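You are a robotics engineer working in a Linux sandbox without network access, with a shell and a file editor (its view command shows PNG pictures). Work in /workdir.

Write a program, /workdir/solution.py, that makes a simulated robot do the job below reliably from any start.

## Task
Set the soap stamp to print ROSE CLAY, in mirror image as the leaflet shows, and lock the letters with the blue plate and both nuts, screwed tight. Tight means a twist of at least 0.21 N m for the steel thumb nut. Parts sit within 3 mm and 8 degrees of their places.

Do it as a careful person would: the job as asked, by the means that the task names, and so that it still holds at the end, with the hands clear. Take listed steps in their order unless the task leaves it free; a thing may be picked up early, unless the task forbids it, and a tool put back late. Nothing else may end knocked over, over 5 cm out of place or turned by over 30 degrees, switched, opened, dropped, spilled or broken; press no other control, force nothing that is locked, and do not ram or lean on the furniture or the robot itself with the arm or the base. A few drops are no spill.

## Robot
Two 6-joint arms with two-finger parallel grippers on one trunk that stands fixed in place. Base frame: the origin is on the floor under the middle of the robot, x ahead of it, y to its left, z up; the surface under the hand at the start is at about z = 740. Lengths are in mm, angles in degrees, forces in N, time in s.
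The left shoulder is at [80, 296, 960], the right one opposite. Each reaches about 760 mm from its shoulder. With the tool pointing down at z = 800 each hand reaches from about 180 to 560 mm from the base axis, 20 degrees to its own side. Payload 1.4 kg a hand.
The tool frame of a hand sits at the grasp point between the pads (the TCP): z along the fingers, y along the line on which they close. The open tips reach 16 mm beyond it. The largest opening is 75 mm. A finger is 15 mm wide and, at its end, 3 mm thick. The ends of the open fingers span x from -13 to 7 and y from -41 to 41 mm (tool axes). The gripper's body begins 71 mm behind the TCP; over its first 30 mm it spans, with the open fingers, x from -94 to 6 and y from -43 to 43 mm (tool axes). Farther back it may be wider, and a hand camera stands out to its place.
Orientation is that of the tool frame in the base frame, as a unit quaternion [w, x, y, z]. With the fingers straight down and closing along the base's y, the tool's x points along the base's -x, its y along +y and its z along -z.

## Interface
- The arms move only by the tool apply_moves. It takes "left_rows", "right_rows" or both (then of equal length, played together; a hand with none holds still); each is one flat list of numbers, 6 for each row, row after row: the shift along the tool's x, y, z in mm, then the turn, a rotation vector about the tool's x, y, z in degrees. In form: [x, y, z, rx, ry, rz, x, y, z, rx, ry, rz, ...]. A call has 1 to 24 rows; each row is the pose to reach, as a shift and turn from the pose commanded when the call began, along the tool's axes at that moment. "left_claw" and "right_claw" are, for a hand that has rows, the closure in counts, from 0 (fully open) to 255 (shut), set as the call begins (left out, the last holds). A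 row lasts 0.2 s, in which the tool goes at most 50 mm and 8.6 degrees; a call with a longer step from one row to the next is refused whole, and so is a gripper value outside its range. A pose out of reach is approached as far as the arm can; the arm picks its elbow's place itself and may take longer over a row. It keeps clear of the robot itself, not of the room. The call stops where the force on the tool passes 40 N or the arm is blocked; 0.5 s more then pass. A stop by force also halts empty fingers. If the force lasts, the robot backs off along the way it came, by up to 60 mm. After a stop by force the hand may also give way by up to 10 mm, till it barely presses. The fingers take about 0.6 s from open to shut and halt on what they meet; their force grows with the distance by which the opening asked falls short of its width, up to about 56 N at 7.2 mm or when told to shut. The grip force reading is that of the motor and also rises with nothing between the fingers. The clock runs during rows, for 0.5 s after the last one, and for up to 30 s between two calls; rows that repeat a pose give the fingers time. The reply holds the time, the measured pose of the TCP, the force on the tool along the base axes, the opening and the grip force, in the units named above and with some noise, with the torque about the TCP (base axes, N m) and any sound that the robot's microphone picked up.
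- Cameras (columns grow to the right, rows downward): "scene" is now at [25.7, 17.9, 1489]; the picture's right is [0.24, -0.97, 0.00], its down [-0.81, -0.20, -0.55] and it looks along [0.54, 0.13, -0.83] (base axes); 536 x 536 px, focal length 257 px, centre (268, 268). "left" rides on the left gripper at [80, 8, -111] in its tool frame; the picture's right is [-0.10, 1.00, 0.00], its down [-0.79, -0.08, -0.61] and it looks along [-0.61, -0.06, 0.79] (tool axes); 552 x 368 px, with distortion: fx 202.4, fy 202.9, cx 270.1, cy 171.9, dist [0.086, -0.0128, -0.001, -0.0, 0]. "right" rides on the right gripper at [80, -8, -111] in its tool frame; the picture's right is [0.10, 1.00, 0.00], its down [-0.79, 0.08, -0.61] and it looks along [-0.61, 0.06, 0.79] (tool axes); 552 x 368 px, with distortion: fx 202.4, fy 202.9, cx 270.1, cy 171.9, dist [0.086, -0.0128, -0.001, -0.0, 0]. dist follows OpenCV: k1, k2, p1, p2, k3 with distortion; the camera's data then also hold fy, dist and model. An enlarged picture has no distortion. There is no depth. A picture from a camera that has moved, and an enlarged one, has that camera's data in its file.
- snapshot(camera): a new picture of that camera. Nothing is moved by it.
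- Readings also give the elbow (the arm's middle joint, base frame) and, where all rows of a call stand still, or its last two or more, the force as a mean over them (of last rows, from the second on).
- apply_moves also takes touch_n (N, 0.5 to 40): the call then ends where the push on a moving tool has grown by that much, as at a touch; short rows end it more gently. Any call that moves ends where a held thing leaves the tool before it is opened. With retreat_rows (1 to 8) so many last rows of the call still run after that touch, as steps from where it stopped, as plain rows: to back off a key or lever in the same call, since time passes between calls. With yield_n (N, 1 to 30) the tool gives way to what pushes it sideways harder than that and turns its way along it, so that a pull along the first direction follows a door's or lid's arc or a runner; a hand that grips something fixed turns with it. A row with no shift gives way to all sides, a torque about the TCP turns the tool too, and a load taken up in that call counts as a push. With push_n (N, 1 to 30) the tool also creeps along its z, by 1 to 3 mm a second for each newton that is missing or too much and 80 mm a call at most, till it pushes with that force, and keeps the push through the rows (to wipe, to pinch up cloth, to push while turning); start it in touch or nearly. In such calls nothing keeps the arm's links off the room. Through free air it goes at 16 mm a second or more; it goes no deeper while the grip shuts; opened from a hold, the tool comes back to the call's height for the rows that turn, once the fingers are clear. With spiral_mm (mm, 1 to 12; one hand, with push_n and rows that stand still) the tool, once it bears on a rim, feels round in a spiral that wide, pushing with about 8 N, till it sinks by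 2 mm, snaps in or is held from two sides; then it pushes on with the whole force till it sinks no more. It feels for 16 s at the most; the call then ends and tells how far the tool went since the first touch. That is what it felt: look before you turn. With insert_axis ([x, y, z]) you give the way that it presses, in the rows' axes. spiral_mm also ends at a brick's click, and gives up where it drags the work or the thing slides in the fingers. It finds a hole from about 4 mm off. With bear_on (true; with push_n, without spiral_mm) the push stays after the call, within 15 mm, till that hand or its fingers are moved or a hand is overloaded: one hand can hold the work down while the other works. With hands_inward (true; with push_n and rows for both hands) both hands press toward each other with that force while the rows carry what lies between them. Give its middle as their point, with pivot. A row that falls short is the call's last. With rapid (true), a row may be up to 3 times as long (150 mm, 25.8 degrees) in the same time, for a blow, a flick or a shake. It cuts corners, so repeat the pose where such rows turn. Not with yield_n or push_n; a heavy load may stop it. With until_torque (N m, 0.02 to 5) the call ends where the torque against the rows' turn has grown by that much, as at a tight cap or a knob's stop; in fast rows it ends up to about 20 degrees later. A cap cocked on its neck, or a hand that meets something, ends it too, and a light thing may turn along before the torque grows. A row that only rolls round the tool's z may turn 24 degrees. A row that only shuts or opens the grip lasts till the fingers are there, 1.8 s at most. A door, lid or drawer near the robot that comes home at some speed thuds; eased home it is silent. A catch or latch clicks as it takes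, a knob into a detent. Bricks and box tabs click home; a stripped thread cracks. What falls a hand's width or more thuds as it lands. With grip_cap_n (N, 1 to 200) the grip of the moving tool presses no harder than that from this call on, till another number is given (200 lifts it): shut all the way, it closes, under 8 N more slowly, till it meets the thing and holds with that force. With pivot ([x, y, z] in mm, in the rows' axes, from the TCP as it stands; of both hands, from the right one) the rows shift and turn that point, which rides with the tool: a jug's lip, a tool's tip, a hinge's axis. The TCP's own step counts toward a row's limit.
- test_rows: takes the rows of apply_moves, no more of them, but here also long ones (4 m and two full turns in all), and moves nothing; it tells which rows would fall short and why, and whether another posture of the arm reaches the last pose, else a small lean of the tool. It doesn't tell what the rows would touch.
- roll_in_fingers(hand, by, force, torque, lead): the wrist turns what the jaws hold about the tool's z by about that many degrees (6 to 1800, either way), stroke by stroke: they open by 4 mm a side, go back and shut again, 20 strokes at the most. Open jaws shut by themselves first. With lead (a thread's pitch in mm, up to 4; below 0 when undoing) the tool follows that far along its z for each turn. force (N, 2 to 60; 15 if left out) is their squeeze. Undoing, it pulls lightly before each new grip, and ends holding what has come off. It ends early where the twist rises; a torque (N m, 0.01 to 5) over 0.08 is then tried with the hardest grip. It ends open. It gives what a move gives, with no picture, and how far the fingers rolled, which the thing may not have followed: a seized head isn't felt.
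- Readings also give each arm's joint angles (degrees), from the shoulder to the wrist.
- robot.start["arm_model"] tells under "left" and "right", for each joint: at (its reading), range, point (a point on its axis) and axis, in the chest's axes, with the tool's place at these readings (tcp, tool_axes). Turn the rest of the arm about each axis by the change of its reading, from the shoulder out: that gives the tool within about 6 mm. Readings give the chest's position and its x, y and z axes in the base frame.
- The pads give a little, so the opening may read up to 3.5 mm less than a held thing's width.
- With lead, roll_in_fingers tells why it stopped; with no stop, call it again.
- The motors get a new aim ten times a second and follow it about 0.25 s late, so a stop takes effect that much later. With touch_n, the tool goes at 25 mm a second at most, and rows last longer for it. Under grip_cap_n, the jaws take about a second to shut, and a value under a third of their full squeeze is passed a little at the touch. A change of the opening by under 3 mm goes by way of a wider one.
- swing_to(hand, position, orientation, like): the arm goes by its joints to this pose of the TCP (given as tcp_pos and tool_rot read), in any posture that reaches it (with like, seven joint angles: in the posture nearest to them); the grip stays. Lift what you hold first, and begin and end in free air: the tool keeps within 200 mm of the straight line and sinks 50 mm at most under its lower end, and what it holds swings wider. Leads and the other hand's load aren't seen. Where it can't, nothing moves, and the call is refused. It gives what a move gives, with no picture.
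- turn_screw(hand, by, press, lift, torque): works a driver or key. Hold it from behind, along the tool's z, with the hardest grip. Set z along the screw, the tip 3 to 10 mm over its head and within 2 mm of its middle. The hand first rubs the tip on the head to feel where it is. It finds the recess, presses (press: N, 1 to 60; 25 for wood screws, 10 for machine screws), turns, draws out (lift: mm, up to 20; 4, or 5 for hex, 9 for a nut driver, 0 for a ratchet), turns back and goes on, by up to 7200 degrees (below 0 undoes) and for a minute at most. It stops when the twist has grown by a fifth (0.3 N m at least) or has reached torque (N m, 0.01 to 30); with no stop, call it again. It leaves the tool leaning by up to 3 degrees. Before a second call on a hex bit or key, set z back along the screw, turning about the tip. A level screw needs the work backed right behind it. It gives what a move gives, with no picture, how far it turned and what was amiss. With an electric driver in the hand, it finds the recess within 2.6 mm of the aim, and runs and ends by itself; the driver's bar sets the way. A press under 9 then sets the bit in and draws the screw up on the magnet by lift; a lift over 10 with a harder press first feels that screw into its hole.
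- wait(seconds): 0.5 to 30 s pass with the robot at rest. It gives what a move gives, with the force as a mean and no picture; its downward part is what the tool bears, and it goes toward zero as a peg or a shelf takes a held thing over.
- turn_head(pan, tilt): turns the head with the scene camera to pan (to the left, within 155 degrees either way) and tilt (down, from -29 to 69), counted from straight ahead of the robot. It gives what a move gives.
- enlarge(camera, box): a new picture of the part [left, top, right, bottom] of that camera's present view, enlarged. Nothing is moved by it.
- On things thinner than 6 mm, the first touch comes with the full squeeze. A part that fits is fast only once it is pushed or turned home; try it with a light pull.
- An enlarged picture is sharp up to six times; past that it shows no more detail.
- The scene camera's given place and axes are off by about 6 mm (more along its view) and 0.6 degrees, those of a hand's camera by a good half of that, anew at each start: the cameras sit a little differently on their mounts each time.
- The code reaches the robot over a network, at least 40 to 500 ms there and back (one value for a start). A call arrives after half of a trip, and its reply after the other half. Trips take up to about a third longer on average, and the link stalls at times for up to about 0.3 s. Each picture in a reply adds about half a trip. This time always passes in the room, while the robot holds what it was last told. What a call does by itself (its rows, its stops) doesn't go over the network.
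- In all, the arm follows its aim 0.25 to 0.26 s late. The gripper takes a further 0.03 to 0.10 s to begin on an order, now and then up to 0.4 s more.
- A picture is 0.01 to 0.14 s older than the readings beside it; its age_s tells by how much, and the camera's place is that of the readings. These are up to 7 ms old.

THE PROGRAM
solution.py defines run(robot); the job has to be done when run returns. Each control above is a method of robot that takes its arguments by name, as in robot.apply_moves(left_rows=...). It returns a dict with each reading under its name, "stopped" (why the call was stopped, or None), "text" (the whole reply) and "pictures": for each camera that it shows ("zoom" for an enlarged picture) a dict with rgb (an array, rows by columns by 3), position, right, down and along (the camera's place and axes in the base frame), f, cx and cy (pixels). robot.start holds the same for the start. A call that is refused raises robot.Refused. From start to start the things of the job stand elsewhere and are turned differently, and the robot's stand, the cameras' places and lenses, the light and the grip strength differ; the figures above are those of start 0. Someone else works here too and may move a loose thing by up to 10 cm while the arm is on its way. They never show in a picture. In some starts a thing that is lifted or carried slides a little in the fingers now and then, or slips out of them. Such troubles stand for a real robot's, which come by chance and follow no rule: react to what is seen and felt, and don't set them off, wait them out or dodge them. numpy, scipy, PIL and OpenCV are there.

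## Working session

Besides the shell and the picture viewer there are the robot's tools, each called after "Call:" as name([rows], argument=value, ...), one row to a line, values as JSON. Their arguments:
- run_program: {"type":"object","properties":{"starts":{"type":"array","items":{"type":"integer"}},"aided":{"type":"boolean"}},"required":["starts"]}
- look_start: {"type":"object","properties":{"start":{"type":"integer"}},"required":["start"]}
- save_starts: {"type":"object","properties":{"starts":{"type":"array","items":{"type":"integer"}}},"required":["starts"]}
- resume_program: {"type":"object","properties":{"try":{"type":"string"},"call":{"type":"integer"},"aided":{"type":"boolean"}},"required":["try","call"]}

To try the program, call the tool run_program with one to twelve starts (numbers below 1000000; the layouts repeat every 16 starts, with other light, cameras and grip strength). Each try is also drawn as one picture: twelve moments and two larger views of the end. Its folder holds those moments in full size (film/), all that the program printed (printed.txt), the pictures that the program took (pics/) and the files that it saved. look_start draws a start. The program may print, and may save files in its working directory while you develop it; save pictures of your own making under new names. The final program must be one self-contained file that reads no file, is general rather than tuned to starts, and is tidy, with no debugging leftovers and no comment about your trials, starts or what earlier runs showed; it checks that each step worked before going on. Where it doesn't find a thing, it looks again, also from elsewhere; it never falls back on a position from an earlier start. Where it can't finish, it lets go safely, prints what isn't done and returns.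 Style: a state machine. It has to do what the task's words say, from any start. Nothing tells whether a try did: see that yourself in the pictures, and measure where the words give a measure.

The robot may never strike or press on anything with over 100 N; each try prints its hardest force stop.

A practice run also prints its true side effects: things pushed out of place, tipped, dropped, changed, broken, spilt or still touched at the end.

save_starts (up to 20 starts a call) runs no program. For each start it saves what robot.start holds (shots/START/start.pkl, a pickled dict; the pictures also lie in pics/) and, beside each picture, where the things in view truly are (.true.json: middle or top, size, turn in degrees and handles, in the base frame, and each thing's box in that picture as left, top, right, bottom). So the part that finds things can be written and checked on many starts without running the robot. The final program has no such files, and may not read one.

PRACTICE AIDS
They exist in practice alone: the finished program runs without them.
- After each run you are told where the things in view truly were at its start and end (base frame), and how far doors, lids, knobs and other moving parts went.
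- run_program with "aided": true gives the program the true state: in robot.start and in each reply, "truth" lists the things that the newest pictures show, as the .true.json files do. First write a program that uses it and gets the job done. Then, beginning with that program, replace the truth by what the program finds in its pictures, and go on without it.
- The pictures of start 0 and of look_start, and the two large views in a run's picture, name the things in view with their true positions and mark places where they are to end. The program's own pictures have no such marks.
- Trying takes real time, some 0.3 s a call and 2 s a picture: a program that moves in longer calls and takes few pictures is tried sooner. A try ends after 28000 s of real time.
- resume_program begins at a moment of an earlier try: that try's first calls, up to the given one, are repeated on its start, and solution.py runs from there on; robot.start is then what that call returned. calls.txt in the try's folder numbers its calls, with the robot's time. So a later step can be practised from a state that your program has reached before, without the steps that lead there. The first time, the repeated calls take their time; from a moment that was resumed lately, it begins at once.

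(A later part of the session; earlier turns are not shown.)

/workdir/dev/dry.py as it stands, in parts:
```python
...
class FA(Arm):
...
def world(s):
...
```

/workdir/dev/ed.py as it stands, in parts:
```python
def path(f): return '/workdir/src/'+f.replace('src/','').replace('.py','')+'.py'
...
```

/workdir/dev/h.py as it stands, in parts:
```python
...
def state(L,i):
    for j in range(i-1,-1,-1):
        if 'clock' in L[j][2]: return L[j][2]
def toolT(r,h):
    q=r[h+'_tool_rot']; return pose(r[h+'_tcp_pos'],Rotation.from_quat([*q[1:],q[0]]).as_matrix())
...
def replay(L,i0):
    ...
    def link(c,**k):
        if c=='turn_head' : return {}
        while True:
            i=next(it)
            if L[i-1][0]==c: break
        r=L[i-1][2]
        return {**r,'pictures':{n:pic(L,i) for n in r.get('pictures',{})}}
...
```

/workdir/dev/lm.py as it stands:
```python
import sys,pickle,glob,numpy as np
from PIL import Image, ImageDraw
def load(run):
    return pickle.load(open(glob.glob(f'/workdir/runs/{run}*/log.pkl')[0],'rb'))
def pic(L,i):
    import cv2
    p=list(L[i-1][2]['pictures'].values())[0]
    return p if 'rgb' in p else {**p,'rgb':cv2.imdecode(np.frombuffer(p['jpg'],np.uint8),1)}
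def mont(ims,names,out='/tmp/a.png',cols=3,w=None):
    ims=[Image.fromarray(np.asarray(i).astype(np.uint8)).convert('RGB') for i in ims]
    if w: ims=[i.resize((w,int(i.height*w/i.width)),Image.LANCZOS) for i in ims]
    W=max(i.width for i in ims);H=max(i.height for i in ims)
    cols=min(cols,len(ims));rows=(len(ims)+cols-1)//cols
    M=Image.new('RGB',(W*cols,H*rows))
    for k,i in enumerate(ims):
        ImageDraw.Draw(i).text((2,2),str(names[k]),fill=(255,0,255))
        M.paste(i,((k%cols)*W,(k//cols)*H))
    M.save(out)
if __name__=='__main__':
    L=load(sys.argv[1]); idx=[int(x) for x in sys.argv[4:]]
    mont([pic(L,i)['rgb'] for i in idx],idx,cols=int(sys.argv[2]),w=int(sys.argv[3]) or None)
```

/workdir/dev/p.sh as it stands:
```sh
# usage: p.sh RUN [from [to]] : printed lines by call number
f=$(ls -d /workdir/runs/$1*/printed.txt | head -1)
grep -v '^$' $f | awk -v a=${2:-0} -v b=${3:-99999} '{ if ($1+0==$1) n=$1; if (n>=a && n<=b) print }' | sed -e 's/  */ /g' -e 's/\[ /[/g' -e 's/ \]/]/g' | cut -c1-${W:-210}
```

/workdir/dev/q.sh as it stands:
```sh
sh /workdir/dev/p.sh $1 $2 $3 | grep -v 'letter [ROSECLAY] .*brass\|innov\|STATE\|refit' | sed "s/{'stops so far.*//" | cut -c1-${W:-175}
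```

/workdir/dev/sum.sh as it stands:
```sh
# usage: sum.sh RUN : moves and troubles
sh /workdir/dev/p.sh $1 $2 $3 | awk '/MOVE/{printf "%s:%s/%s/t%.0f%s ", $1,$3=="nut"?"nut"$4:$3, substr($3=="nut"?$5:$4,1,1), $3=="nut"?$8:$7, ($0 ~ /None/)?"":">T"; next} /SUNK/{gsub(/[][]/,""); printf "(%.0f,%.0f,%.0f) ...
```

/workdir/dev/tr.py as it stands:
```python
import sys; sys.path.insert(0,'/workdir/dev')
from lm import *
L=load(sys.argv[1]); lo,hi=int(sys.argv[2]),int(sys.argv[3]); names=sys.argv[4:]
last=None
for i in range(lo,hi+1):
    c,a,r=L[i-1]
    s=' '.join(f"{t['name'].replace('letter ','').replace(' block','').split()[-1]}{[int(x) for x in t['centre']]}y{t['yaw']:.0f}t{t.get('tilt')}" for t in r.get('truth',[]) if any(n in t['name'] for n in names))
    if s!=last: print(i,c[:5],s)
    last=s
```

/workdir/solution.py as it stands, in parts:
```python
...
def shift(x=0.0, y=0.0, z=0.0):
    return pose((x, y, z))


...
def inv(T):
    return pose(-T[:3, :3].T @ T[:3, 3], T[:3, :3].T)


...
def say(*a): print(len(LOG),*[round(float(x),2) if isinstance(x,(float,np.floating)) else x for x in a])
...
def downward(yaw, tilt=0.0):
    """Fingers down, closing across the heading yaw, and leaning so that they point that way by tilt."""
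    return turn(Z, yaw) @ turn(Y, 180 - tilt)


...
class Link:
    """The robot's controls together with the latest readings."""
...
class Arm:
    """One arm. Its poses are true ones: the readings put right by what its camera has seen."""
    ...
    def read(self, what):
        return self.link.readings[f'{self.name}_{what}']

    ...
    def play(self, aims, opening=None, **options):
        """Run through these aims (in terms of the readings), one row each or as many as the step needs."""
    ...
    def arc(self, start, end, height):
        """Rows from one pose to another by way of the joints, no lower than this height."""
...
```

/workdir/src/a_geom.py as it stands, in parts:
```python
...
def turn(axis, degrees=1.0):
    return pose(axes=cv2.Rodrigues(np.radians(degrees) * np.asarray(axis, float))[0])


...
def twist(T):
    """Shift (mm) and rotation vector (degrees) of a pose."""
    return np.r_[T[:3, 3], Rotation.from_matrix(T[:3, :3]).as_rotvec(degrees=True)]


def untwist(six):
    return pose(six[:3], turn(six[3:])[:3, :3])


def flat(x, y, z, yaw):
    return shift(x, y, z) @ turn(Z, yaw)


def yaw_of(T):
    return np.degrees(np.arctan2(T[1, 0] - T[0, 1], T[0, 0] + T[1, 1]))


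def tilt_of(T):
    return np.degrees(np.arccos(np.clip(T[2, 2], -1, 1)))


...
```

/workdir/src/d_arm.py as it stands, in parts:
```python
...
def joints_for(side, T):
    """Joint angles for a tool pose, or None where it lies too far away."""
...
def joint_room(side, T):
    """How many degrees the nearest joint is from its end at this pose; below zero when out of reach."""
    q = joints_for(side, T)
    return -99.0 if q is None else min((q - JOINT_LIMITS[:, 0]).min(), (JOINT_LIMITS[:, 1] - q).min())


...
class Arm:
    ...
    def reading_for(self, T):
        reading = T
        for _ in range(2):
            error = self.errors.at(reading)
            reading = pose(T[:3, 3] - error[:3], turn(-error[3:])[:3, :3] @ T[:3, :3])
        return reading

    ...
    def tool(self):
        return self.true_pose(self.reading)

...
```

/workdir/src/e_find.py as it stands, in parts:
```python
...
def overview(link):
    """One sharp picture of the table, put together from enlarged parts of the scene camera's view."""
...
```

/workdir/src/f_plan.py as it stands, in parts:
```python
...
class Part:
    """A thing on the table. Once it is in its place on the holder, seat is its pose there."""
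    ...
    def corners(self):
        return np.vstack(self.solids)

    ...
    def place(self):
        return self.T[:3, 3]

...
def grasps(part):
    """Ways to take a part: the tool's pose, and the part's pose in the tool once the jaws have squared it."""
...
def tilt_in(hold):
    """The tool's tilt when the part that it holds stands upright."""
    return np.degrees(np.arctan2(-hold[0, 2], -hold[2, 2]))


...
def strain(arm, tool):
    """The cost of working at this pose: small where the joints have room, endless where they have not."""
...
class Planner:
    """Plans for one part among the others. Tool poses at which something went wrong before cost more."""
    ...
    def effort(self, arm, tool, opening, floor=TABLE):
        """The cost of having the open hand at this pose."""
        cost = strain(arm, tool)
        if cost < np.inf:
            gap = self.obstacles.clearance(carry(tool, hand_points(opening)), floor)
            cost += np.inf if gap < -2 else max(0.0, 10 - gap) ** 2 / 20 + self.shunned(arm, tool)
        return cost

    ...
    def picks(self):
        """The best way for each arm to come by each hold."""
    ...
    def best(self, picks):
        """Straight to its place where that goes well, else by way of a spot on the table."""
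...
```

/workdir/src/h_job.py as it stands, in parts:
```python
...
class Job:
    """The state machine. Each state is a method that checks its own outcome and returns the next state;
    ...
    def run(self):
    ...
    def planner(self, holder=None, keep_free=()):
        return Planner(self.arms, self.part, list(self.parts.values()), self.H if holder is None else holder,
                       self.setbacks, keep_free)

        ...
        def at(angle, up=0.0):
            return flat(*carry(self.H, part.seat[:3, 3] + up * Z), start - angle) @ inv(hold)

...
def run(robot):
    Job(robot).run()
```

```bash
cd /workdir; W=230 sh dev/q.sh 023_start29 170 210; python3 dev/tr.py 023_start29 160 210 'y block'
```

```text
170 held A 0.83 37 [2.86 -0.41 2.08 -0.27 3.39 -0.35] open 13.2
171 sight holder 12 0.92 101 [-0.08 0.34 -0.63 -0.16 -0.43 -0.06]
172 314.8s l n6 {} [346.2 -87.1 801.4] err [-0.5 -0.9 1.] [0. -0.3 -0.1] F [-0.4 -0.8 0.5] op 13.2 
173 sight holder 8 0.89 77 [1.03 -1.11 1.03 -1.77 -0.45 -0.11]
173 hover est-plan [-0.4 0.4 -0.3] true-est [-0.5 -0.2 -0.8] tilt 17/19
174 320.1s l n19 {} [339.1 -83.8 780.3] err [10.6 -11.7 20.] [-2.5 -2.8 0.1] F [-1.8 2.8 6.] op 13.2 
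174 SUNK [0.26 -0.62 0.92 -0.06 0.09 0.1]
175 321.3s l n2 {} [339.6 -84.6 781.8] err [0.5 -0.8 1.5] [0. 0.1 0.] F [-2.4 2.3 0.7] op 13.2 
176 324.0s l n8 {'left_claw': 180} [340. -85.4 828.1] err [0.9 -1.3 -1.5] [-0.2 -0.1 -0.2] F [-0.2 -1.1 -1.1] op 22.2 
177 sight holder 8 0.93 97 [-1.38 0.18 -0.43 0.03 -0.09 0.17]
177 MOVE Y left 5.0 tilt 55.99 [332.31 20. 740. 0. 0. 60.]
178 330.0s l n21 {'left_claw': 133} [712. 365.3 810.6] err [-0.3 3.7 -0.4] [-0.1 -0. 0.7] F [3.8 1.1 -0.3] op 36.2 
179 sight Y 15 0.94 74 [-2.33 -16.15 -8.49 -0.22 -0.28 3.13]
181 sight Y 15 0.94 74 [-2.7 -18.02 -7.18 -0.36 -0.39 3.02]
183 sight Y 15 0.94 74 [-2.61 -17.96 -7.2 -0.42 -0.4 3.12]
decide: no way found to move Y
184 338.9s l n8 {'left_claw': 98} [713.8 364.8 868.7] err [0.9 3. 0.1] [0.1 -0.4 0.4] F [-4.6 -0.6 -0.1] op 46.2 
185 343.3s l n15 {'left_claw': 0} [247.1 476. 946.2] err [-2.7 -3.9 -13.3] [-1.2 0.6 0.2] F [-3.1 -3.1 -2.8] op 75.0 stopped in row 15 (left hand): the arm was blocked; the commanded pose is now the measured 
survey: stopped in row 15 (left hand): the arm was blocked; the commanded pose is now the measured one
186 345.4s l n6 {'left_claw': 0} [249.9 478.2 948.5] err [2.7 2.1 2.] [0.5 -0.6 0.] F [-2.6 -2.4 -3.] op 75.0 
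187 346.7s l n2 {'left_claw': 0} [250.7 481.1 961.] err [0.7 1.1 1.] [0.2 0.1 -0.] F [-4.7 -3.3 -2.4] op 75.0 
197 plate 0.99 [-232.07 -146.86 17.11 0.17 -0.16 -73.51]
197 SURVEY holder(328,-99,740,172) plate(579,13,756,98) rest(579,13,740,98) R*(297,-112,751,172) O*(316,-115,751,172) S*(335,-118,751,172) E*(354,-120,751,172) C*(302,-79,751,172) L*(321,-81,751,172) A*(340,-84,751,172) K(474,349,
197 MOVE Y left 4.88 tilt 55.99 [332.31 20. 740. 0. 0. 60.]
198 359.6s l n17 {'left_claw': 133} [717.5 363.5 825.2] err [6.5 2.6 13.8] [0.6 -1.7 -0.1] F [3.3 0.7 1.3] op 36.0 
199 sight Y 15 0.97 50 [0.13 -19.54 -3.89 -0.53 -0.52 2.34]
201 sight Y 15 0.97 50 [-1.73 -17.91 -7.22 -0.2 -0.21 2.54]
203 sight Y 15 0.96 50 [-1.76 -17.96 -7.18 -0.21 -0.15 2.29]
decide: no way found to move Y
204 366.7s l n2 {} [715.9 363.7 820.7] err [0.3 0.8 -0.4] [-0.1 0.3 -0.1] F [-3.5 -0.7 -0.1] op 36.0 
205 369.6s l n8 {'left_claw': 99} [716.7 365.3 871.2] err [0.6 2.3 2.4] [-0.1 -0.1 0.1] F [-10.2 -2.7 0.5] op 46.0 
206 373.9s l n15 {'left_claw': 0} [249.2 478.5 954.1] err [-0.9 -1.5 -6.3] [0.6 -0.5 0.1] F [-3.1 -3.1 -2.9] op 75.0 stopped in row 15 (left hand): the arm was blocked; the commanded pose is now the measured 
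survey: stopped in row 15 (left hand): the arm was blocked; the commanded pose is now the measured one
207 376.0s l n6 {'left_claw': 0} [247.5 477.2 955.4] err [-1.6 -1.3 1.4] [-0.3 0.2 -0.1] F [-2.8 -2.6 -3.2] op 75.0 
208 377.3s l n2 {'left_claw': 0} [253. 481.9 965.5] err [2.8 1.8 5.] [0.7 -0.8 0.1] F [-0.8 -1.2 -1.1] op 75.0 
160 enlar y[711, 352, 755]y60t0
```

```bash
cd /workdir; W=330 sh dev/p.sh 023_start29 177 184;  W=330 sh dev/p.sh 023_start29 197 204 | cut -c1-400; sh dev/p.sh 023_start29 14 16 | cut -c1-500; grep -h "Y(" runs/023_start29*/printed.txt | sed 's/.*\(Y([^)]*)\).*/\1/' | head; cat dev/dry.py; python3 -c "
import json;L=json.load(open('/workdir/dev/layouts.json'))
for k,v in L.items(): print(k,str(v)[:100])" | head -3
```

```text
177 sight holder 8 0.93 97 [-1.38 0.18 -0.43 0.03 -0.09 0.17]
177 innovation [-1.45 0.32 0.45 0.01 -0.1 -0.17]
177 refit 0.94 [-0.83 0.13 0. 0. 0. 0.17] errors [-4.8 -22.34 2.85 -5.78 -4.19 0.84] true[8. 1.]-0
177 letter A 0.86 ('A', 0) 0.86 brass
177 STATE decide A
177 MOVE Y left 5.0 tilt 55.99 [332.31 20. 740. 0. 0. 60.]
177 STATE pick Y
178 330.0s l n21 {'left_claw': 133} [712. 365.3 810.6] err [-0.3 3.7 -0.4] [-0.1 -0. 0.7] F [3.8 1.1 -0.3] op 36.2 
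179 sight Y 15 0.94 74 [-2.33 -16.15 -8.49 -0.22 -0.28 3.13]
181 sight Y 15 0.94 74 [-2.7 -18.02 -7.18 -0.36 -0.39 3.02]
183 sight Y 15 0.94 74 [-2.61 -17.96 -7.2 -0.42 -0.4 3.12]
183 STATE decide Y
decide: no way found to move Y
183 STATE recover Y
184 338.9s l n8 {'left_claw': 98} [713.8 364.8 868.7] err [0.9 3. 0.1] [0.1 -0.4 0.4] F [-4.6 -0.6 -0.1] op 46.2 
184 STATE survey Y
197 plate 0.99 [-232.07 -146.86 17.11 0.17 -0.16 -73.51]
197 letter R 0.96 ('R', 0) 0.96 brass
197 letter O 0.97 ('O', 0) 0.97 brass
197 letter S 0.95 ('S', 0) 0.95 brass
197 letter E 0.94 ('E', 0) 0.94 brass
197 letter C 0.95 ('C', 0) 0.95 brass
197 letter L 0.97 ('L', 0) 0.97 brass
197 letter A 0.98 ('A', 0) 0.98 brass
197 letter Y 0.31 ('E', 2) 0.49 brass
197 SURVEY holder(328,-99,740,172) plate(579,13,756,98) rest(579,13,740,98) R*(297,-112,751,172) O*(316,-115,751,172) S*(335,-118,751,172) E*(354,-120,751,172) C*(302,-79,751,172) L*(321,-81,751,172) A*(340,-84,751,172) K(474,349,740,-89) T(605,350,740,-88) Y(720,358,740,57) nut 1(422,47,740,0) nut 2(473,212,740,0)
197 STATE decide Y
197 MOVE Y left 4.88 tilt 55.99 [332.31 20. 740. 0. 0. 60.]
197 STATE pick Y
198 359.6s l n17 {'left_claw': 133} [717.5 363.5 825.2] err [6.5 2.6 13.8] [0.6 -1.7 -0.1] F [3.3 0.7 1.3] op 36.0 {'stops so far': 1}
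199 sight Y 15 0.97 50 [0.13 -19.54 -3.89 -0.53 -0.52 2.34]
201 sight Y 15 0.97 50 [-1.73 -17.91 -7.22 -0.2 -0.21 2.54]
203 sight Y 15 0.96 50 [-1.76 -17.96 -7.18 -0.21 -0.15 2.29]
203 STATE decide Y
decide: no way found to move Y
203 STATE recover Y
204 366.7s l n2 {} [715.9 363.7 820.7] err [0.3 0.8 -0.4] [-0.1 0.3 -0.1] F [-3.5 -0.7 -0.1] op 36.0 {'stops so far': 1}
16 plate 0.99 [-231.43 -147.29 18.16 0.12 -0.18 -73.42]
16 letter R 0.12 ('T', 2) 0.68 brass
16 letter O 0.18 ('T', 2) 0.73 brass
16 letter S 0.39 ('T', 2) 0.75 brass
16 letter E 0.02 ('E', 2) 0.49 brass
16 letter C 0.16 ('T', 2) 0.69 brass
16 letter L -0.08 ('T', 2) 0.72 brass
16 letter A 0.48 ('T', 2) 0.75 brass
16 letter Y 0.31 ('E', 2) 0.49 brass
16 SURVEY holder(328,-100,740,172) plate(580,13,756,98) rest(580,13,740,98) K(475,350,740,-89) T(606,350,740,-89) L(545,251,740,65) Y(721,358,740,57) E(615,280,740,148) A(570,383,740,-144) O(654,77,740,28) C(50
16 STATE decide None
16 MOVE R left 3.2 tilt 9.99 None
16 STATE pick R
Y(721,358,740,57)
Y(720,358,740,57)
Y(720,358,740,57)
Y(720,358,740,57)
Y(720,358,740,57)
Y(720,358,740,57)
Y(720,358,740,57)
Y(720,358,740,57)
import sys,time; sys.path.insert(0,'/workdir/dev')
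from plan_view import *
class FA(Arm):
    def __init__(s,name): s.name=name; s.side=1 if name=='left' else -1; s.errors=Errors(s.side)
def world(s):
    P=[];n=0
    for t in LAY[s]:
        T=flat(*t['centre'][:2],t['foot_top_z'][0],t['yaw']); m=t['name']
        if 'holder' in m: P.append(Part('holder','holder',T))
        elif 'keeper' in m: P+= [Part('plate','plate',T),Part('rest','rest',shift(z=-16)@T)]
        elif 'nut' in m: n+=1; P.append(Part(f'nut {n}','nut',T))
        elif 'letter' in m: P.append(Part(m.split()[1].upper(),'block',T))
    return P
def drawp(im,p,c=None):
    if p.kind=='holder': rect(im,p.T,92,38,c or (0,0,0))
    elif p.kind=='plate': rect(im,p.T,88,29,c or (0,0,255))
    elif p.kind=='nut': cv2.circle(im,tuple(px(p.place).astype(int)),6,c or (100,100,100),1)
    elif p.kind=='block': c=c or ((255,0,0) if p.name in 'KT' else (170,120,0)); rect(im,p.T,7,9,c); label(im,p.T,p.name,c)
def dry(P,im,out):
    arms=[FA('left'),FA('right')]; N={p.name:p for p in P}; H=N['holder']
    todo=[N[n] for n in list('ROSECLAY')+['plate','nut 1','nut 2'] if n in N]
    for p in P: drawp(im,p)
    def do(p,m):
        g=m.grasp; tw=wrap(yaw_of(g.tool@g.hold)-yaw_of(p.T)) if p.kind!='nut' else 0
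        out.append(f"{p.name}:{m.arm.name[0]}t{tilt_in(g.hold):.0f}"+(f"w{tw:.0f}" if abs(tw)>1 else '')+(f"o{inv(g.hold)[0,3]:.0f}" if p.kind=='plate' else '')+('>T' if m.spot is not None else '')+f"({m.cost:.1f})")
        if m.spot is not None: p.T=m.spot; drawp(im,p,(255,0,255))
    for _ in range(14):
        if overreach(H.T,WORK_REACH)<=0: break
        d=plan_drag(arms,H,P,todo)
        if d is None: out.append('NODRAG'); return
        if d.blockers:
            p=d.blockers[0]; pl=Planner(arms,p,P,d.poses[-1],keep_free=[carry(T,SOLIDS['holder'][0]) for T in d.poses]); m=pl.by_the_table(pl.picks())
            if not m.arm: out.append('STUCK '+p.name); return
            do(p,m); continue
        out.append(f"DRAG{d.arm.name[0]}{10*len(d.poses)-10}/{wrap(yaw_of(d.poses[-1])-yaw_of(H.T)):.0f}c{d.cost:.1f}"); H.T=d.poses[-1]; drawp(im,H,(0,160,160))
    for p in todo:
        for k in range(4):
            pl=Planner(arms,p,P,H.T); m=pl.best(pl.picks())
            if not m.arm: out.append('STUCK '+p.name); break
            do(p,m)
            if m.spot is None: p.seat=pl.way(m.arm,m.grasp.hold).seat; p.T=H.T@p.seat; break
if __name__=='__main__':
    ims=[]
    for s in [int(a) for a in sys.argv[1:]] or range(16):
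        im=canvas(s); out=[]; t0=time.time(); dry(world(s),im,out); ims.append(im); print(s,f'{time.time()-t0:.0f}s',' '.join(out),flush=True)
    mont(ims,['']*16,cols=4)
0 [{'name': 'stamp holder', 'centre': [565.0, 152.0, 759.0], 'size': [184.0, 76.0, 37.0], 'yaw': 90.0,
1 [{'name': 'stamp holder', 'centre': [360.0, 149.0, 759.0], 'size': [184.0, 76.0, 37.0], 'yaw': 162.0
2 [{'name': 'stamp holder', 'centre': [526.0, 64.0, 759.0], 'size': [184.0, 76.0, 37.0], 'yaw': -93.0,
```

```bash
cd /workdir; ls runs/023_start29*; cat > dev/rp.py <<'EOF'
import sys; sys.path.insert(0,'/workdir/dev')
from h import *
import h as _h, pickle, io, contextlib
for n in ('hover_note','true_note'): setattr(_h,n,lambda *a:'')
_h.stock_note=lambda job,found:' '.join(f"{n}{'*' if p.seat is not None else ''}({p.place[0]:.0f},{p.place[1]:.0f},{p.place[2]:.0f},{yaw_of(p.T):.0f},t{tilt_of(p.T):.0f})" for n,p in found.items())
class Stop(BaseException): pass
class Fake:
    class Refused(Exception): pass
    def __init__(s,run,stop):
        s.L=load(run); s.i=0; s.stop=stop
        s.start=pickle.load(open(glob.glob(f'/workdir/runs/{run}*/start.pkl')[0],'rb'))
    def __getattr__(s,c):
        def f(**k):
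            if s.i>=s.stop or s.L[s.i][0]!=c: raise Stop((s.i,c,s.L[min(s.i,len(s.L)-1)][0]))
            r=s.L[s.i][2]; s.i+=1
            return {**r,'pictures':{n:{**p,'rgb':cv2.imdecode(np.frombuffer(p['jpg'],np.uint8),1)} for n,p in r.get('pictures',{}).items()}}
        return f
def upto(run,stop,quiet=True):
    fk=Fake(run,stop); buf=io.StringIO()
    with contextlib.redirect_stdout(buf if quiet else sys.stdout):
        job=Job(fk)
        try: job.run()
        except Stop as e: end=e.args
    print('replayed to',end); job.text=buf.getvalue()
    return job
EOF
cat > /tmp/t.py <<'EOF'
import sys; sys.path.insert(0,'/workdir/dev')
from rp import *
job=upto('023_start29',183)
print(job.text[-600:])
p=job.part; print(twist(p.T)); arm=job.arms[0]; print(arm.errors.at(arm.reading))
pl=job.planner()
import collections
rows=[]
for g in grasps(p):
    r=arm.reading_for(g.tool)
    rows.append((joint_room(1,r),round(tilt_in(g.hold)),round(yaw_of(g.tool@turn(Y,180))),strain(arm,g.tool),pl.effort(arm,g.tool,g.opening,p.corners[:,2].min()),joints_for(1,r)))
for r in sorted(rows,key=lambda r:-r[0])[:10]: print(r)
EOF
time python3 /tmp/t.py
```

```text
calls.txt
film
film.png
log.pkl
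pics
printed.txt
solution.py
start.pkl
replayed to ((27, 'apply_moves', 'enlarge'),)
8  -4.62  -5.42  -4.77  -1.03]
sight holder 45 0.89 197 [  5.94 -35.14  -4.68  -5.35  -4.76  -0.99]
   innovation [ -8.11 -21.79   5.72  -5.98  -3.94   0.99]
   refit 0.88 [-0.8  -0.27  0.    0.    0.   -0.15] errors [ -7.09 -21.77   6.05  -5.75  -3.69   0.69] 
sight R 15 0.98 74 [-4.52 -8.65 -2.27  1.01  0.65  0.24]
   letter R 0.81 ('R', 0) 0.81 brass
sight R 15 0.98 74 [-4.46 -8.67 -2.09  1.04  0.72  0.14]
   letter R 0.81 ('R', 0) 0.81 brass
STATE decide R
MOVE R left 2.75 tilt 21.04 [332.31  20.   740.     0.     0.    60.  ]
STATE pick R
pick: the hand does not get there
STATE recover R

[450.83  93.47 737.92   0.89   0.91  21.33]
[ -6.6  -22.59   5.74  -5.77  -3.57   0.75]
(np.float64(70.11645185712543), 31, -57, 0.0, np.float64(0.0), array([ 22.29,  39.17, 104.05,  17.88,  73.76, -31.44]))
(np.float64(70.11645185712543), 31, -57, 0.0, np.float64(0.0), array([ 22.29,  39.17, 104.05,  17.88,  73.76, -31.44]))
(np.float64(69.33067743677958), 31, -3, 0.0, np.float64(1.9721575627451435), array([ 28.71,  38.33, 105.67,  15.27, 102.6 ,  22.28]))
(np.float64(69.33067743677958), 31, -3, 0.0, np.float64(0.3670617916308637), array([ 28.71,  38.33, 105.67,  15.27, 102.6 ,  22.28]))
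(np.float64(68.41223081588232), 31, -45, 0.0, np.float64(0.0), array([ 23.6 ,  37.98, 106.59,  13.74,  79.76, -19.2 ]))
(np.float64(68.41223081588232), 31, -45, 0.0, np.float64(0.0), array([ 23.6 ,  37.98, 106.59,  13.74,  79.76, -19.2 ]))
(np.float64(67.76396076627697), 31, 9, 0.0, np.float64(2.9100027521674994), array([ 29.96,  39.75, 102.61,  20.24, 108.32,  34.66]))
(np.float64(67.76396076627697), 31, 9, 0.0, np.float64(0.212471558554768), array([ 29.96,  39.75, 102.61,  20.24, 108.32,  34.66]))
(np.float64(64.02327691509703), 31, -69, 0.0, np.float64(0.0), array([ 21.19,  40.99, 100.27,  23.98,  68.57, -44.21]))
(np.float64(64.02327691509703), 31, -69, 0.0, np.float64(0.0), array([ 21.19,  40.99, 100.27,  23.98,  68.57, -44.21]))
real	0m4.425s
user	0m4.597s
sys	0m0.119s
```

```bash
cd /workdir; cat > /tmp/t.py <<'EOF'
import sys; sys.path.insert(0,'/workdir/dev')
from dry import *
L=load('023_start29')
r=state(L,183); R=toolT(r,'left'); print(twist(R),r['left_joint angles'])
arm=FA('left')
est=np.array([712,365.3,810.6]); print('err',est-toolT(state(L,179),'left')[:3,3])
e=np.r_[est-toolT(state(L,179),'left')[:3,3],-5,-4,.8]
arm.errors.at=lambda r:e
for T in (flat(720,358,740,57),flat(720,358,740,57)@untwist(np.array([-2.61,-17.96,-7.2,-0.42,-0.4,3.12]))):
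    p=Part('Y','block',T); print(twist(T))
    P=[q for q in world(13) if q.name not in 'ROSECLAY']+[p]
    pl=Planner([arm],p,P,P[0].T)
    rows=[]
    for g in grasps(p):
        r=arm.reading_for(g.tool)
        rows.append((round(joint_room(1,r)),round(tilt_in(g.hold)),round(yaw_of(g.tool@turn(Y,180))),strain(arm,g.tool),pl.effort(arm,g.tool,g.opening,p.corners[:,2].min()),joints_for(1,r)))
    for r in sorted(rows,key=lambda r:-r[0])[:10]: print(*r)
    print(pl.best(pl.picks()).cost)
EOF
time python3 /tmp/t.py
```

```text
[711.8  365.6  795.2   21.19 128.74 -14.99] [-11.0, 73.2, 0.0, 41.8, 20.4, 64.1, -18.9]
err [ 1.3 -1.6 16.5]
[720. 358. 740.   0.   0.  57.]
36 56 -9 0.0 3.499288737898219 [ -7.14  70.11  59.9   -0.56  79.35 -14.13]
36 56 -9 0.0 3.499288737898219 [ -7.14  70.11  59.9   -0.56  79.35 -14.13]
28 56 -21 0.0 0.0 [ -9.54  73.51  51.52   8.22  68.13 -23.45]
28 56 -21 0.0 0.0 [ -9.54  73.51  51.52   8.22  68.13 -23.45]
27 56 33 0.0 0.0 [  1.74  75.22  50.79   5.12 120.73  16.33]
27 56 33 0.0 0.0 [  1.74  75.22  50.79   5.12 120.73  16.33]
17 48 -9 1.0220881759912375 1.306068980829789 [ -6.42  76.59  41.31  19.31  81.88 -14.91]
17 48 -9 1.0220881759912375 1.306068980829789 [ -6.42  76.59  41.31  19.31  81.88 -14.91]
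8 56 -33 inf inf [-11.55  82.34  31.75  25.28  58.02 -34.26]
8 56 -33 inf inf [-11.55  82.34  31.75  25.28  58.02 -34.26]
4.447496104339196
[733.64 346.03 732.8   -0.19  -0.58  60.12]
30 56 -6 0.0 inf [ -5.1   74.07  53.71   0.91  83.46 -11.  ]
30 56 -6 0.0 inf [ -5.1   74.07  53.71   0.91  83.46 -11.  ]
22 56 -18 0.1671800264621311 2.4827117222239017 [ -7.54  77.15  46.11   8.47  72.   -19.92]
22 56 -18 0.1671800264621311 2.4827117222239017 [ -7.54  77.15  46.11   8.47  72.   -19.92]
9 56 36 inf inf [  3.41  84.62  32.72  15.47 124.43  19.91]
9 56 36 inf inf [  3.41  84.62  32.72  15.47 124.43  19.91]
5 48 -6 inf inf [ -4.57  83.53  28.98  24.03  85.4  -11.4 ]
5 48 -6 inf inf [ -4.57  83.53  28.98  24.03  85.4  -11.4 ]
0 56 -30 inf inf [ -9.66  87.29  23.76  25.9   61.47 -30.08]
0 56 -30 inf inf [ -9.66  87.29  23.76  25.9   61.47 -30.08]
6.312146922995556
real	0m0.623s
user	0m0.749s
sys	0m0.040s
```

```bash
cd /workdir; grep -l "left the tool\|missed\|not in the jaws" runs/0{19,20,22,23}*/printed.txt; grep -h "left the tool\|missed\|not in the jaws" runs/0{19,20,22,23}*/printed.txt | grep '^[a-z]' | cut -c1-200; sh dev/sum.sh 023_start22 | head -5;  sh dev/sum.sh 022_start10 | head -8
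cat > /tmp/t.py <<'EOF'
import sys; sys.path.insert(0,'/workdir/dev')
from h import *
def ov(run,end):
    L=load(run); i0=max(i for i in range(1,end+1) if L[i-1][0]=='turn_head')
    return L,overview(replay(L,i0))
ims=[]
for run,end in (('023_start22',95),('022_start10',124),('023_start17',346)):
    L,v=ov(run,end); ims.append((v.rgb*150).clip(0,255).astype(np.uint8)[100:800,200:1600])
mont(ims[:2],['a','b'],cols=1)
mont(ims[2:],['c'],cols=1,out='/tmp/b.png')
EOF
python3 /tmp/t.py
```

```text
runs/023_start22/printed.txt
runs/023_start27/printed.txt
runs/023_start31/printed.txt
pick: the jaws have missed O
pick: the jaws have missed nut 1
tighten: stopped in row 5 (left hand): the held thing left the tool; the commanded pose is now the measured one
2:SURVEY 16:R/l/t20>T 33:DRAG 
   !! drag: stopped in row 5 (left hand): the arm was blocked; the commanded pose is now the measured one
41:SURVEY 52:DRAG 
   !! drag: stopped in row 5 (left hand): the arm was blocked; the commanded pose is now the measured one
60:SURVEY 71:R/l/t20 (-1,0,1) 84:O/l/t20 
2:SURVEY 16:DRAG 18:DRAG 
   !! drag: stopped in row 5 (left hand): the arm was blocked; the commanded pose is now the measured one
27:SURVEY 38:R/l/t20 (1,2,-2) 52:O/l/t20 
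   !! pick: the hand does not get there
55:SURVEY 66:O/l/t20 (17,-2,-2) 
   !! set_letter: O is not seen in its pocket
87:SURVEY 98:S/l/t56>T 109:S/l/t20 
   !! pick: S is not where it was
```

View /tmp/a.png

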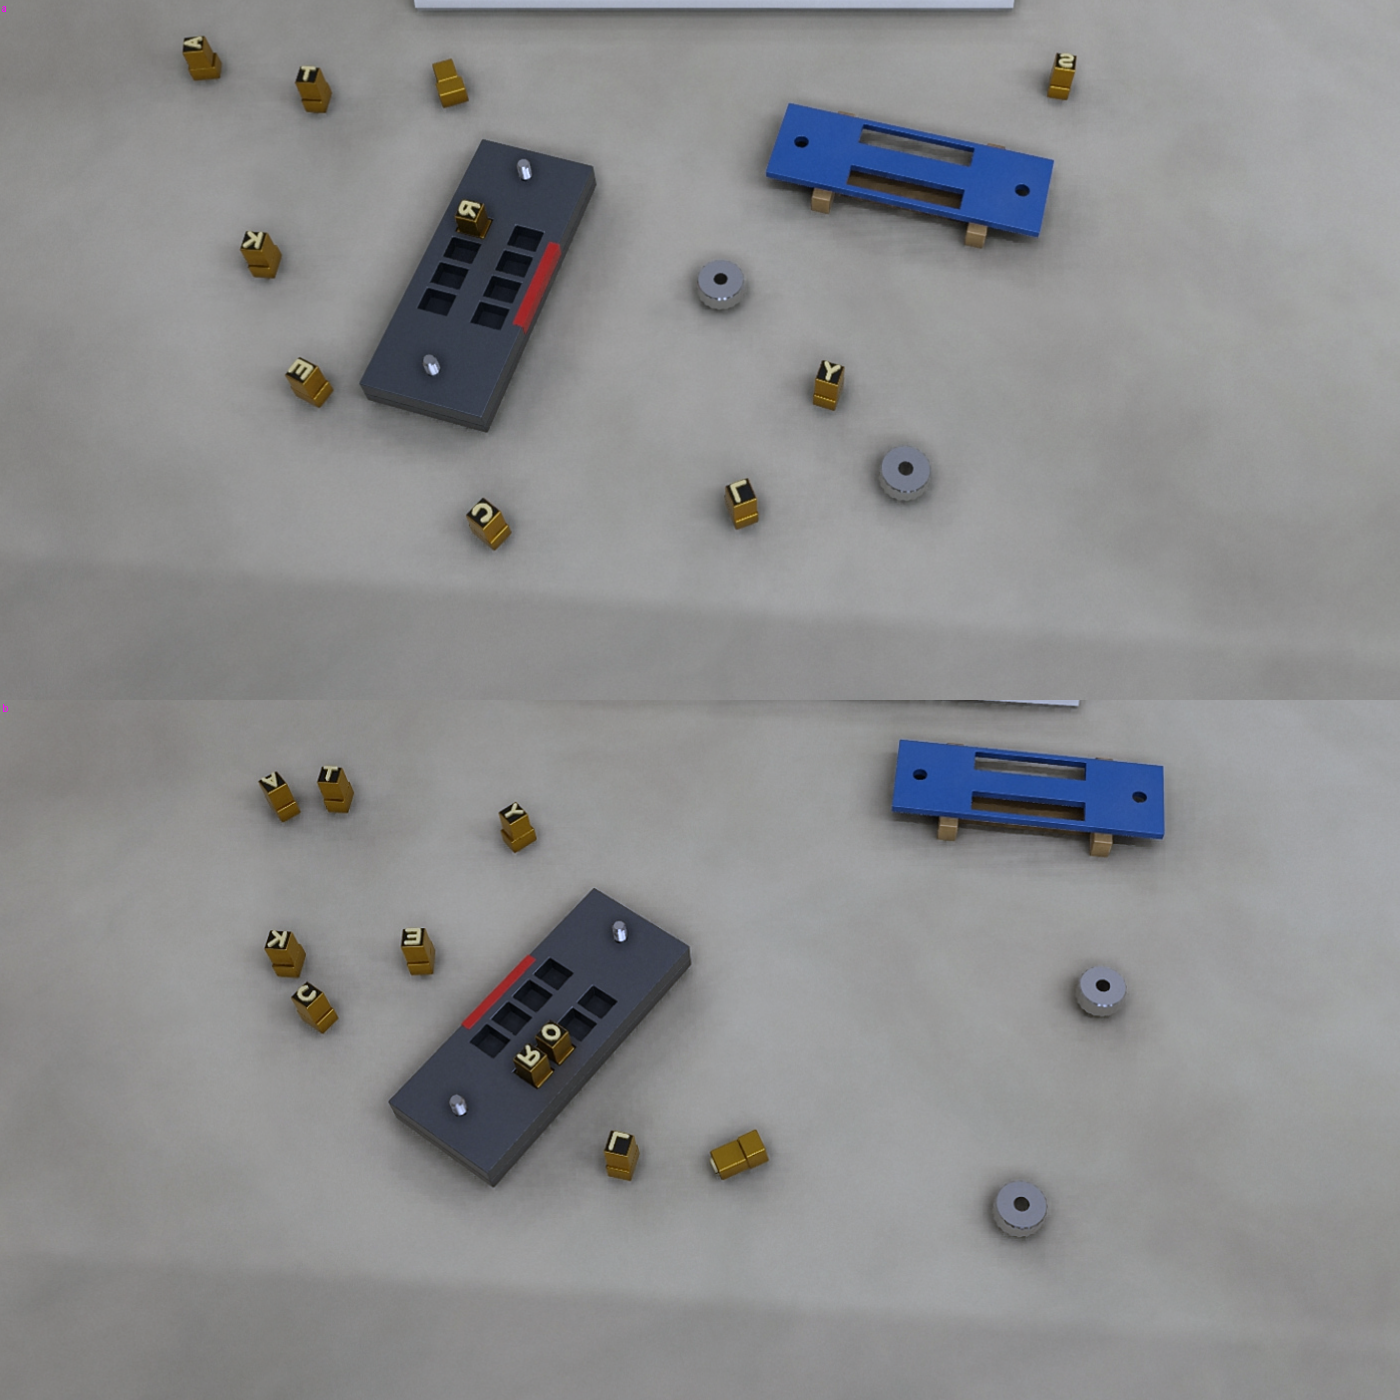

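```bash
cd /workdir; cat dev/mkexp.sh; cat > dev/exp.py <<'EOF'
def _run(robot):
    link=Link(robot); arm=Arm(link,'left')
    def swing(T):
        x,y,z,w=Rotation.from_matrix(T[:3,:3]).as_quat()
        t=link.readings['clock']
        try:
            r=link('swing_to',hand='left',position=[float(v) for v in T[:3,3]],orientation=[float(v) for v in (w,x,y,z)],like=list(arm.read('joint angles')))
        except robot.Refused as e:
            say('refused',e); return
        arm.aim=T
        say('SWING',r['clock']-t,twist(inv(T)@arm.reading),r['stopped'],r['text'][:200].replace('\n','|'))
    for place,tilt in (((400,420,800),20),((690,420,830),50),((330,-28,800),20)):
        T=shift(*place)@downward(0,tilt) if place[1]>0 else shift(*place)@downward(-50,tilt)
        arm.play(arm.arc(arm.aim,shift(z=60)@T,860)+[shift(z=60)@T]*2); arm.play([shift(z=30)@T]*3); T=shift(z=30)@T
        swing(T); arm.play([T]*2)
        arm.play([shift(10,10,20)@T@turn(X,5)]*3); arm.aim=T
        swing(T); arm.play([T]*2); arm.play([shift(z=30)@T]*3)
    r=link('test_rows',left_rows=[0.]*6); say(r['text'][:600])
EOF
sh dev/mkexp.sh; tail -5 solution.py
```

```text
cd /workdir; cat src/a_*.py dev/devhead.py src/[b-d]_*.py dev/exptools.py dev/exp.py > solution.py
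        arm.play(arm.arc(arm.aim,shift(z=60)@T,860)+[shift(z=60)@T]*2); arm.play([shift(z=30)@T]*3); T=shift(z=30)@T
        swing(T); arm.play([T]*2)
        arm.play([shift(10,10,20)@T@turn(X,5)]*3); arm.aim=T
        swing(T); arm.play([T]*2); arm.play([shift(z=30)@T]*3)
    r=link('test_rows',left_rows=[0.]*6); say(r['text'][:600])
```

```bash
cd /workdir; tail -12 dev/exptools.py; grep -n "def run\|_run" solution.py
```

```text
    v.hide(carry(fb.T,corners((-7,-9,0),(7,9,31))))
    for h in hide: v.hide(h)
    g=search_edges(v,SHAPES['holder'],[H],30,2); fh=fit_edges([v],SHAPES['holder'],g[0][1],[15]*3+[4]*3)
    rel=inv(fh.T)@fb.T; G2=inv(arm.tool)@fb.T
    arm.learn(fh,H,[.3,.3,.3,.2,.2,.2])
    say('both',fb.support,fh.support,'G',twist(inv(G)@G2))
    return rel,G2,fh,fb
def run(robot):
    link=Link(robot)
    try: exp(link,Arm(link,'left'),Arm(link,'right'))
    except Exception: traceback.print_exc(file=__import__('sys').stdout)
    finally: dump()
775:def run(robot):
780:def _run(robot):
```

```bash
cd /workdir; sed -i 's/^def _run(robot):/def exp(link,arm,right):/; s/^    link=Link(robot); arm=Arm(link,.left.)/    robot=link.robot/' dev/exp.py; sh dev/mkexp.sh; tail -20 solution.py | head -4
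```

```text
    except Exception: traceback.print_exc(file=__import__('sys').stdout)
    finally: dump()
def exp(link,arm,right):
    robot=link.robot
```

Call:
run_program(starts=[7], aided=true)

```text
start 7: the program ran to its end; ended at 31 s after 27 calls; force stops 0; side effects: none; picture: runs/024_start7/film.png
truly, at the start (base frame, mm): stamp holder middle [289.0, 150.0, 759.0], turned 88.0 degrees; letter r block middle [628.0, 168.0, 755.0], turned -140.0 degrees; letter o block middle [380.0, -25.0, 755.0], turned 119.0 degrees; letter s block middle [648.0, -16.0, 755.0], turned -3.0 degrees; letter e block middle [491.0, 10.0, 755.0], turned 107.0 degrees; letter c block middle [545.0, 438.0, 755.0], turned -2.0 degrees; letter l block middle [561.0, -31.0, 755.0], turned -136.0 degrees; letter a block middle [435.0, 203.0, 755.0], turned 149.0 degrees; letter y block middle [578.0, 32.0, 755.0], turned -9.0 degrees; keeper plate middle [481.0, -127.0, 759.0], turned -72.0 degrees; steel thumb nut middle [481.0, 180.0, 749.0], turned -28.0 degrees; steel thumb nut middle [538.0, 142.0, 749.0], turned 102.0 degrees; plate rest middle [481.0, -127.0, 748.0], turned -72.0 degrees; letter k block middle [468.0, 345.0, 755.0], turned -90.0 degrees; letter t block middle [598.0, 345.0, 755.0], turned -90.0 degrees
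truly, at the end (base frame, mm): stamp holder middle [289.0, 150.0, 759.0], turned 88.0 degrees; letter o block middle [380.0, -25.0, 755.0], turned 119.0 degrees; letter s block middle [648.0, -16.0, 755.0], turned -3.0 degrees; letter e block middle [491.0, 10.0, 755.0], turned 107.0 degrees; letter c block middle [545.0, 438.0, 755.0], turned -2.0 degrees; letter l block middle [561.0, -31.0, 755.0], turned -136.0 degrees; letter a block middle [435.0, 203.0, 755.0], turned 149.0 degrees; letter y block middle [578.0, 32.0, 755.0], turned -9.0 degrees; keeper plate middle [481.0, -127.0, 759.0], turned -72.0 degrees; steel thumb nut middle [481.0, 180.0, 749.0], turned -28.0 degrees; steel thumb nut middle [538.0, 142.0, 749.0], turned 102.0 degrees; plate rest middle [481.0, -127.0, 748.0], turned -72.0 degrees; letter k block middle [468.0, 345.0, 755.0], turned -90.0 degrees; soap stamp leaflet middle [812.0, 47.0, 873.0], turned -95.0 degrees; letter t block middle [598.0, 345.0, 755.0], turned -90.0 degrees
```

```bash
cd /workdir; W=330 sh dev/p.sh 024_start7
```

```text
3 2.6s l n7 {} [400.8 421.3 864.2] err [0.8 1.3 4.2] [0.4 -0.3 -0.2] F [0.8 0.8 1.4] op 75.0 
4 3.9s l n3 {} [399.4 420.8 832.9] err [-0.6 0.8 2.9] [0.3 -0. -0.2] F [-0.7 0. 1.3] op 75.0 
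5 SWING 0.9 [-0.44 0.7 -1.22 -0.19 -0.15 0.27] None clock: 4.8|left_tcp_pos: [400.0, 420.7, 831.3]|left_tool_rot: [0.175, 0.002, 0.985, 0.002]|left_ft_force: [-1.3, 0.8, 0.3]|left_wrist_torque: [0.0, 0.02, 0.0]|left_opening: 75.0|left_grip_force: 0.1|l
6 6.0s l n2 {} [400. 420.7 831.3] err [0. 0.7 1.3] [0.3 -0.1 -0.2] F [-0.2 0.1 0.9] op 75.0 
7 7.3s l n3 {} [410. 430.2 851.] err [0. 0.2 1.] [0.2 -0.2 -0.1] F [-3. -2.2 -0.2] op 75.0 
8 SWING 1.0 [1.5 -0.4 1.48 0.11 0.3 -0.02] None clock: 8.3|left_tcp_pos: [399.1, 419.6, 828.1]|left_tool_rot: [0.171, 0.0, 0.985, -0.001]|left_ft_force: [2.9, 1.3, -1.0]|left_wrist_torque: [-0.04, 0.1, -0.07]|left_opening: 75.0|left_grip_force: 0.0
9 9.3s l n2 {} [399. 419.5 827.9] err [-1. -0.5 -2.1] [-0.2 0.3 -0.] F [1.3 0.6 -0.6] op 75.0 
10 10.6s l n3 {} [399.6 419.7 858.9] err [-0.4 -0.3 -1.1] [-0.1 0.1 -0.] F [-0.4 0. -1.6] op 75.0 
11 13.2s l n9 {} [689.1 420.2 892.7] err [-0.9 0.2 2.7] [0.3 0.1 0.1] F [-6.9 -1.4 -0.3] op 75.0 
12 14.4s l n3 {} [690.8 421.4 863.7] err [0.8 1.4 3.7] [0.3 0.1 0.1] F [-1.4 -0.3 1.1] op 75.0 
13 SWING 0.9 [-0.28 1.5 -0.76 -0.21 0.2 0.1] None clock: 15.3|left_tcp_pos: [689.6, 421.5, 860.7]|left_tool_rot: [0.421, 0.0, 0.907, 0.002]|left_ft_force: [3.7, 0.5, 0.0]|left_wrist_torque: [0.05, 0.06, 0.03]|left_opening: 75.0|left_grip_force: 0.0|l
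14 16.4s l n2 {} [689.5 421.5 860.4] err [-0.5 1.5 0.4] [0.2 0.2 0.1] F [1. 0.5 0.3] op 75.0 
15 17.7s l n3 {} [701.1 428.7 884.4] err [1.1 -1.3 4.4] [0.1 -0.6 0.1] F [-4.5 -1.6 0.2] op 75.0 
16 SWING 1.1 [4.57 0.4 2.79 0.2 0.46 0.16] None clock: 18.8|left_tcp_pos: [689.2, 420.4, 854.7]|left_tool_rot: [0.419, 0.002, 0.908, -0.001]|left_ft_force: [13.1, 2.7, -0.3]|left_wrist_torque: [0.0, 0.14, 0.0]|left_opening: 75.0|left_grip_force: 0.
17 19.9s l n2 {} [689. 420.3 854.2] err [-1. 0.3 -5.8] [-0.1 0.5 -0.3] F [4.1 1.4 -0.7] op 75.0 
18 21.2s l n3 {} [688.8 420.2 884.8] err [-1.2 0.2 -5.2] [-0. 0.2 -0.3] F [2.1 0.5 -1.5] op 75.0 
19 24.5s l n17 {} [422.3 2.5 860.] err [92.3 30.5 0.] [-4.6 -3. 9.4] F [3.4 -3. 0.5] op 75.0 {'left hand out of reach, approached as far as the arm can': 'row 13 (row 13: the arm would meet the other arm; short by 15.0 mm and 2.0 degrees)'}
19 REACH out of reach, approached as far as the arm can: row 13 (row 13: the arm would meet the other arm; short by 15.0 mm and 2.0 degrees
20 25.8s l n3 {} [427.4 -4.1 840.3] err [97.4 23.9 10.3] [-5.6 -4. 9.2] F [0.4 0.4 2.6] op 75.0 
20 refused it found no way there; nothing moved
21 27.1s l n2 {} [427.4 -4. 840.3] err [97.4 24. 10.3] [-5.5 -3.9 9.3] F [0.1 0.4 1.3] op 75.0 
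22 28.3s l n3 {} [429.3 12.4 848.] err [89.3 30.4 -2.] [-4. -2.5 9.6] F [-1.7 1.2 -2.2] op 75.0 
22 refused it found no way there; nothing moved
23 29.8s l n2 {} [429.4 12.4 848.1] err [99.4 40.4 18.1] [-7.3 0.8 7.7] F [0.2 -0.1 -0.9] op 75.0 
24 31.1s l n3 {} [430.3 15.7 881.5] err [100.3 43.7 21.5] [-7.7 0.2 7.7] F [-0.4 -0.3 -1.6] op 75.0 
25 every row is in reach
```

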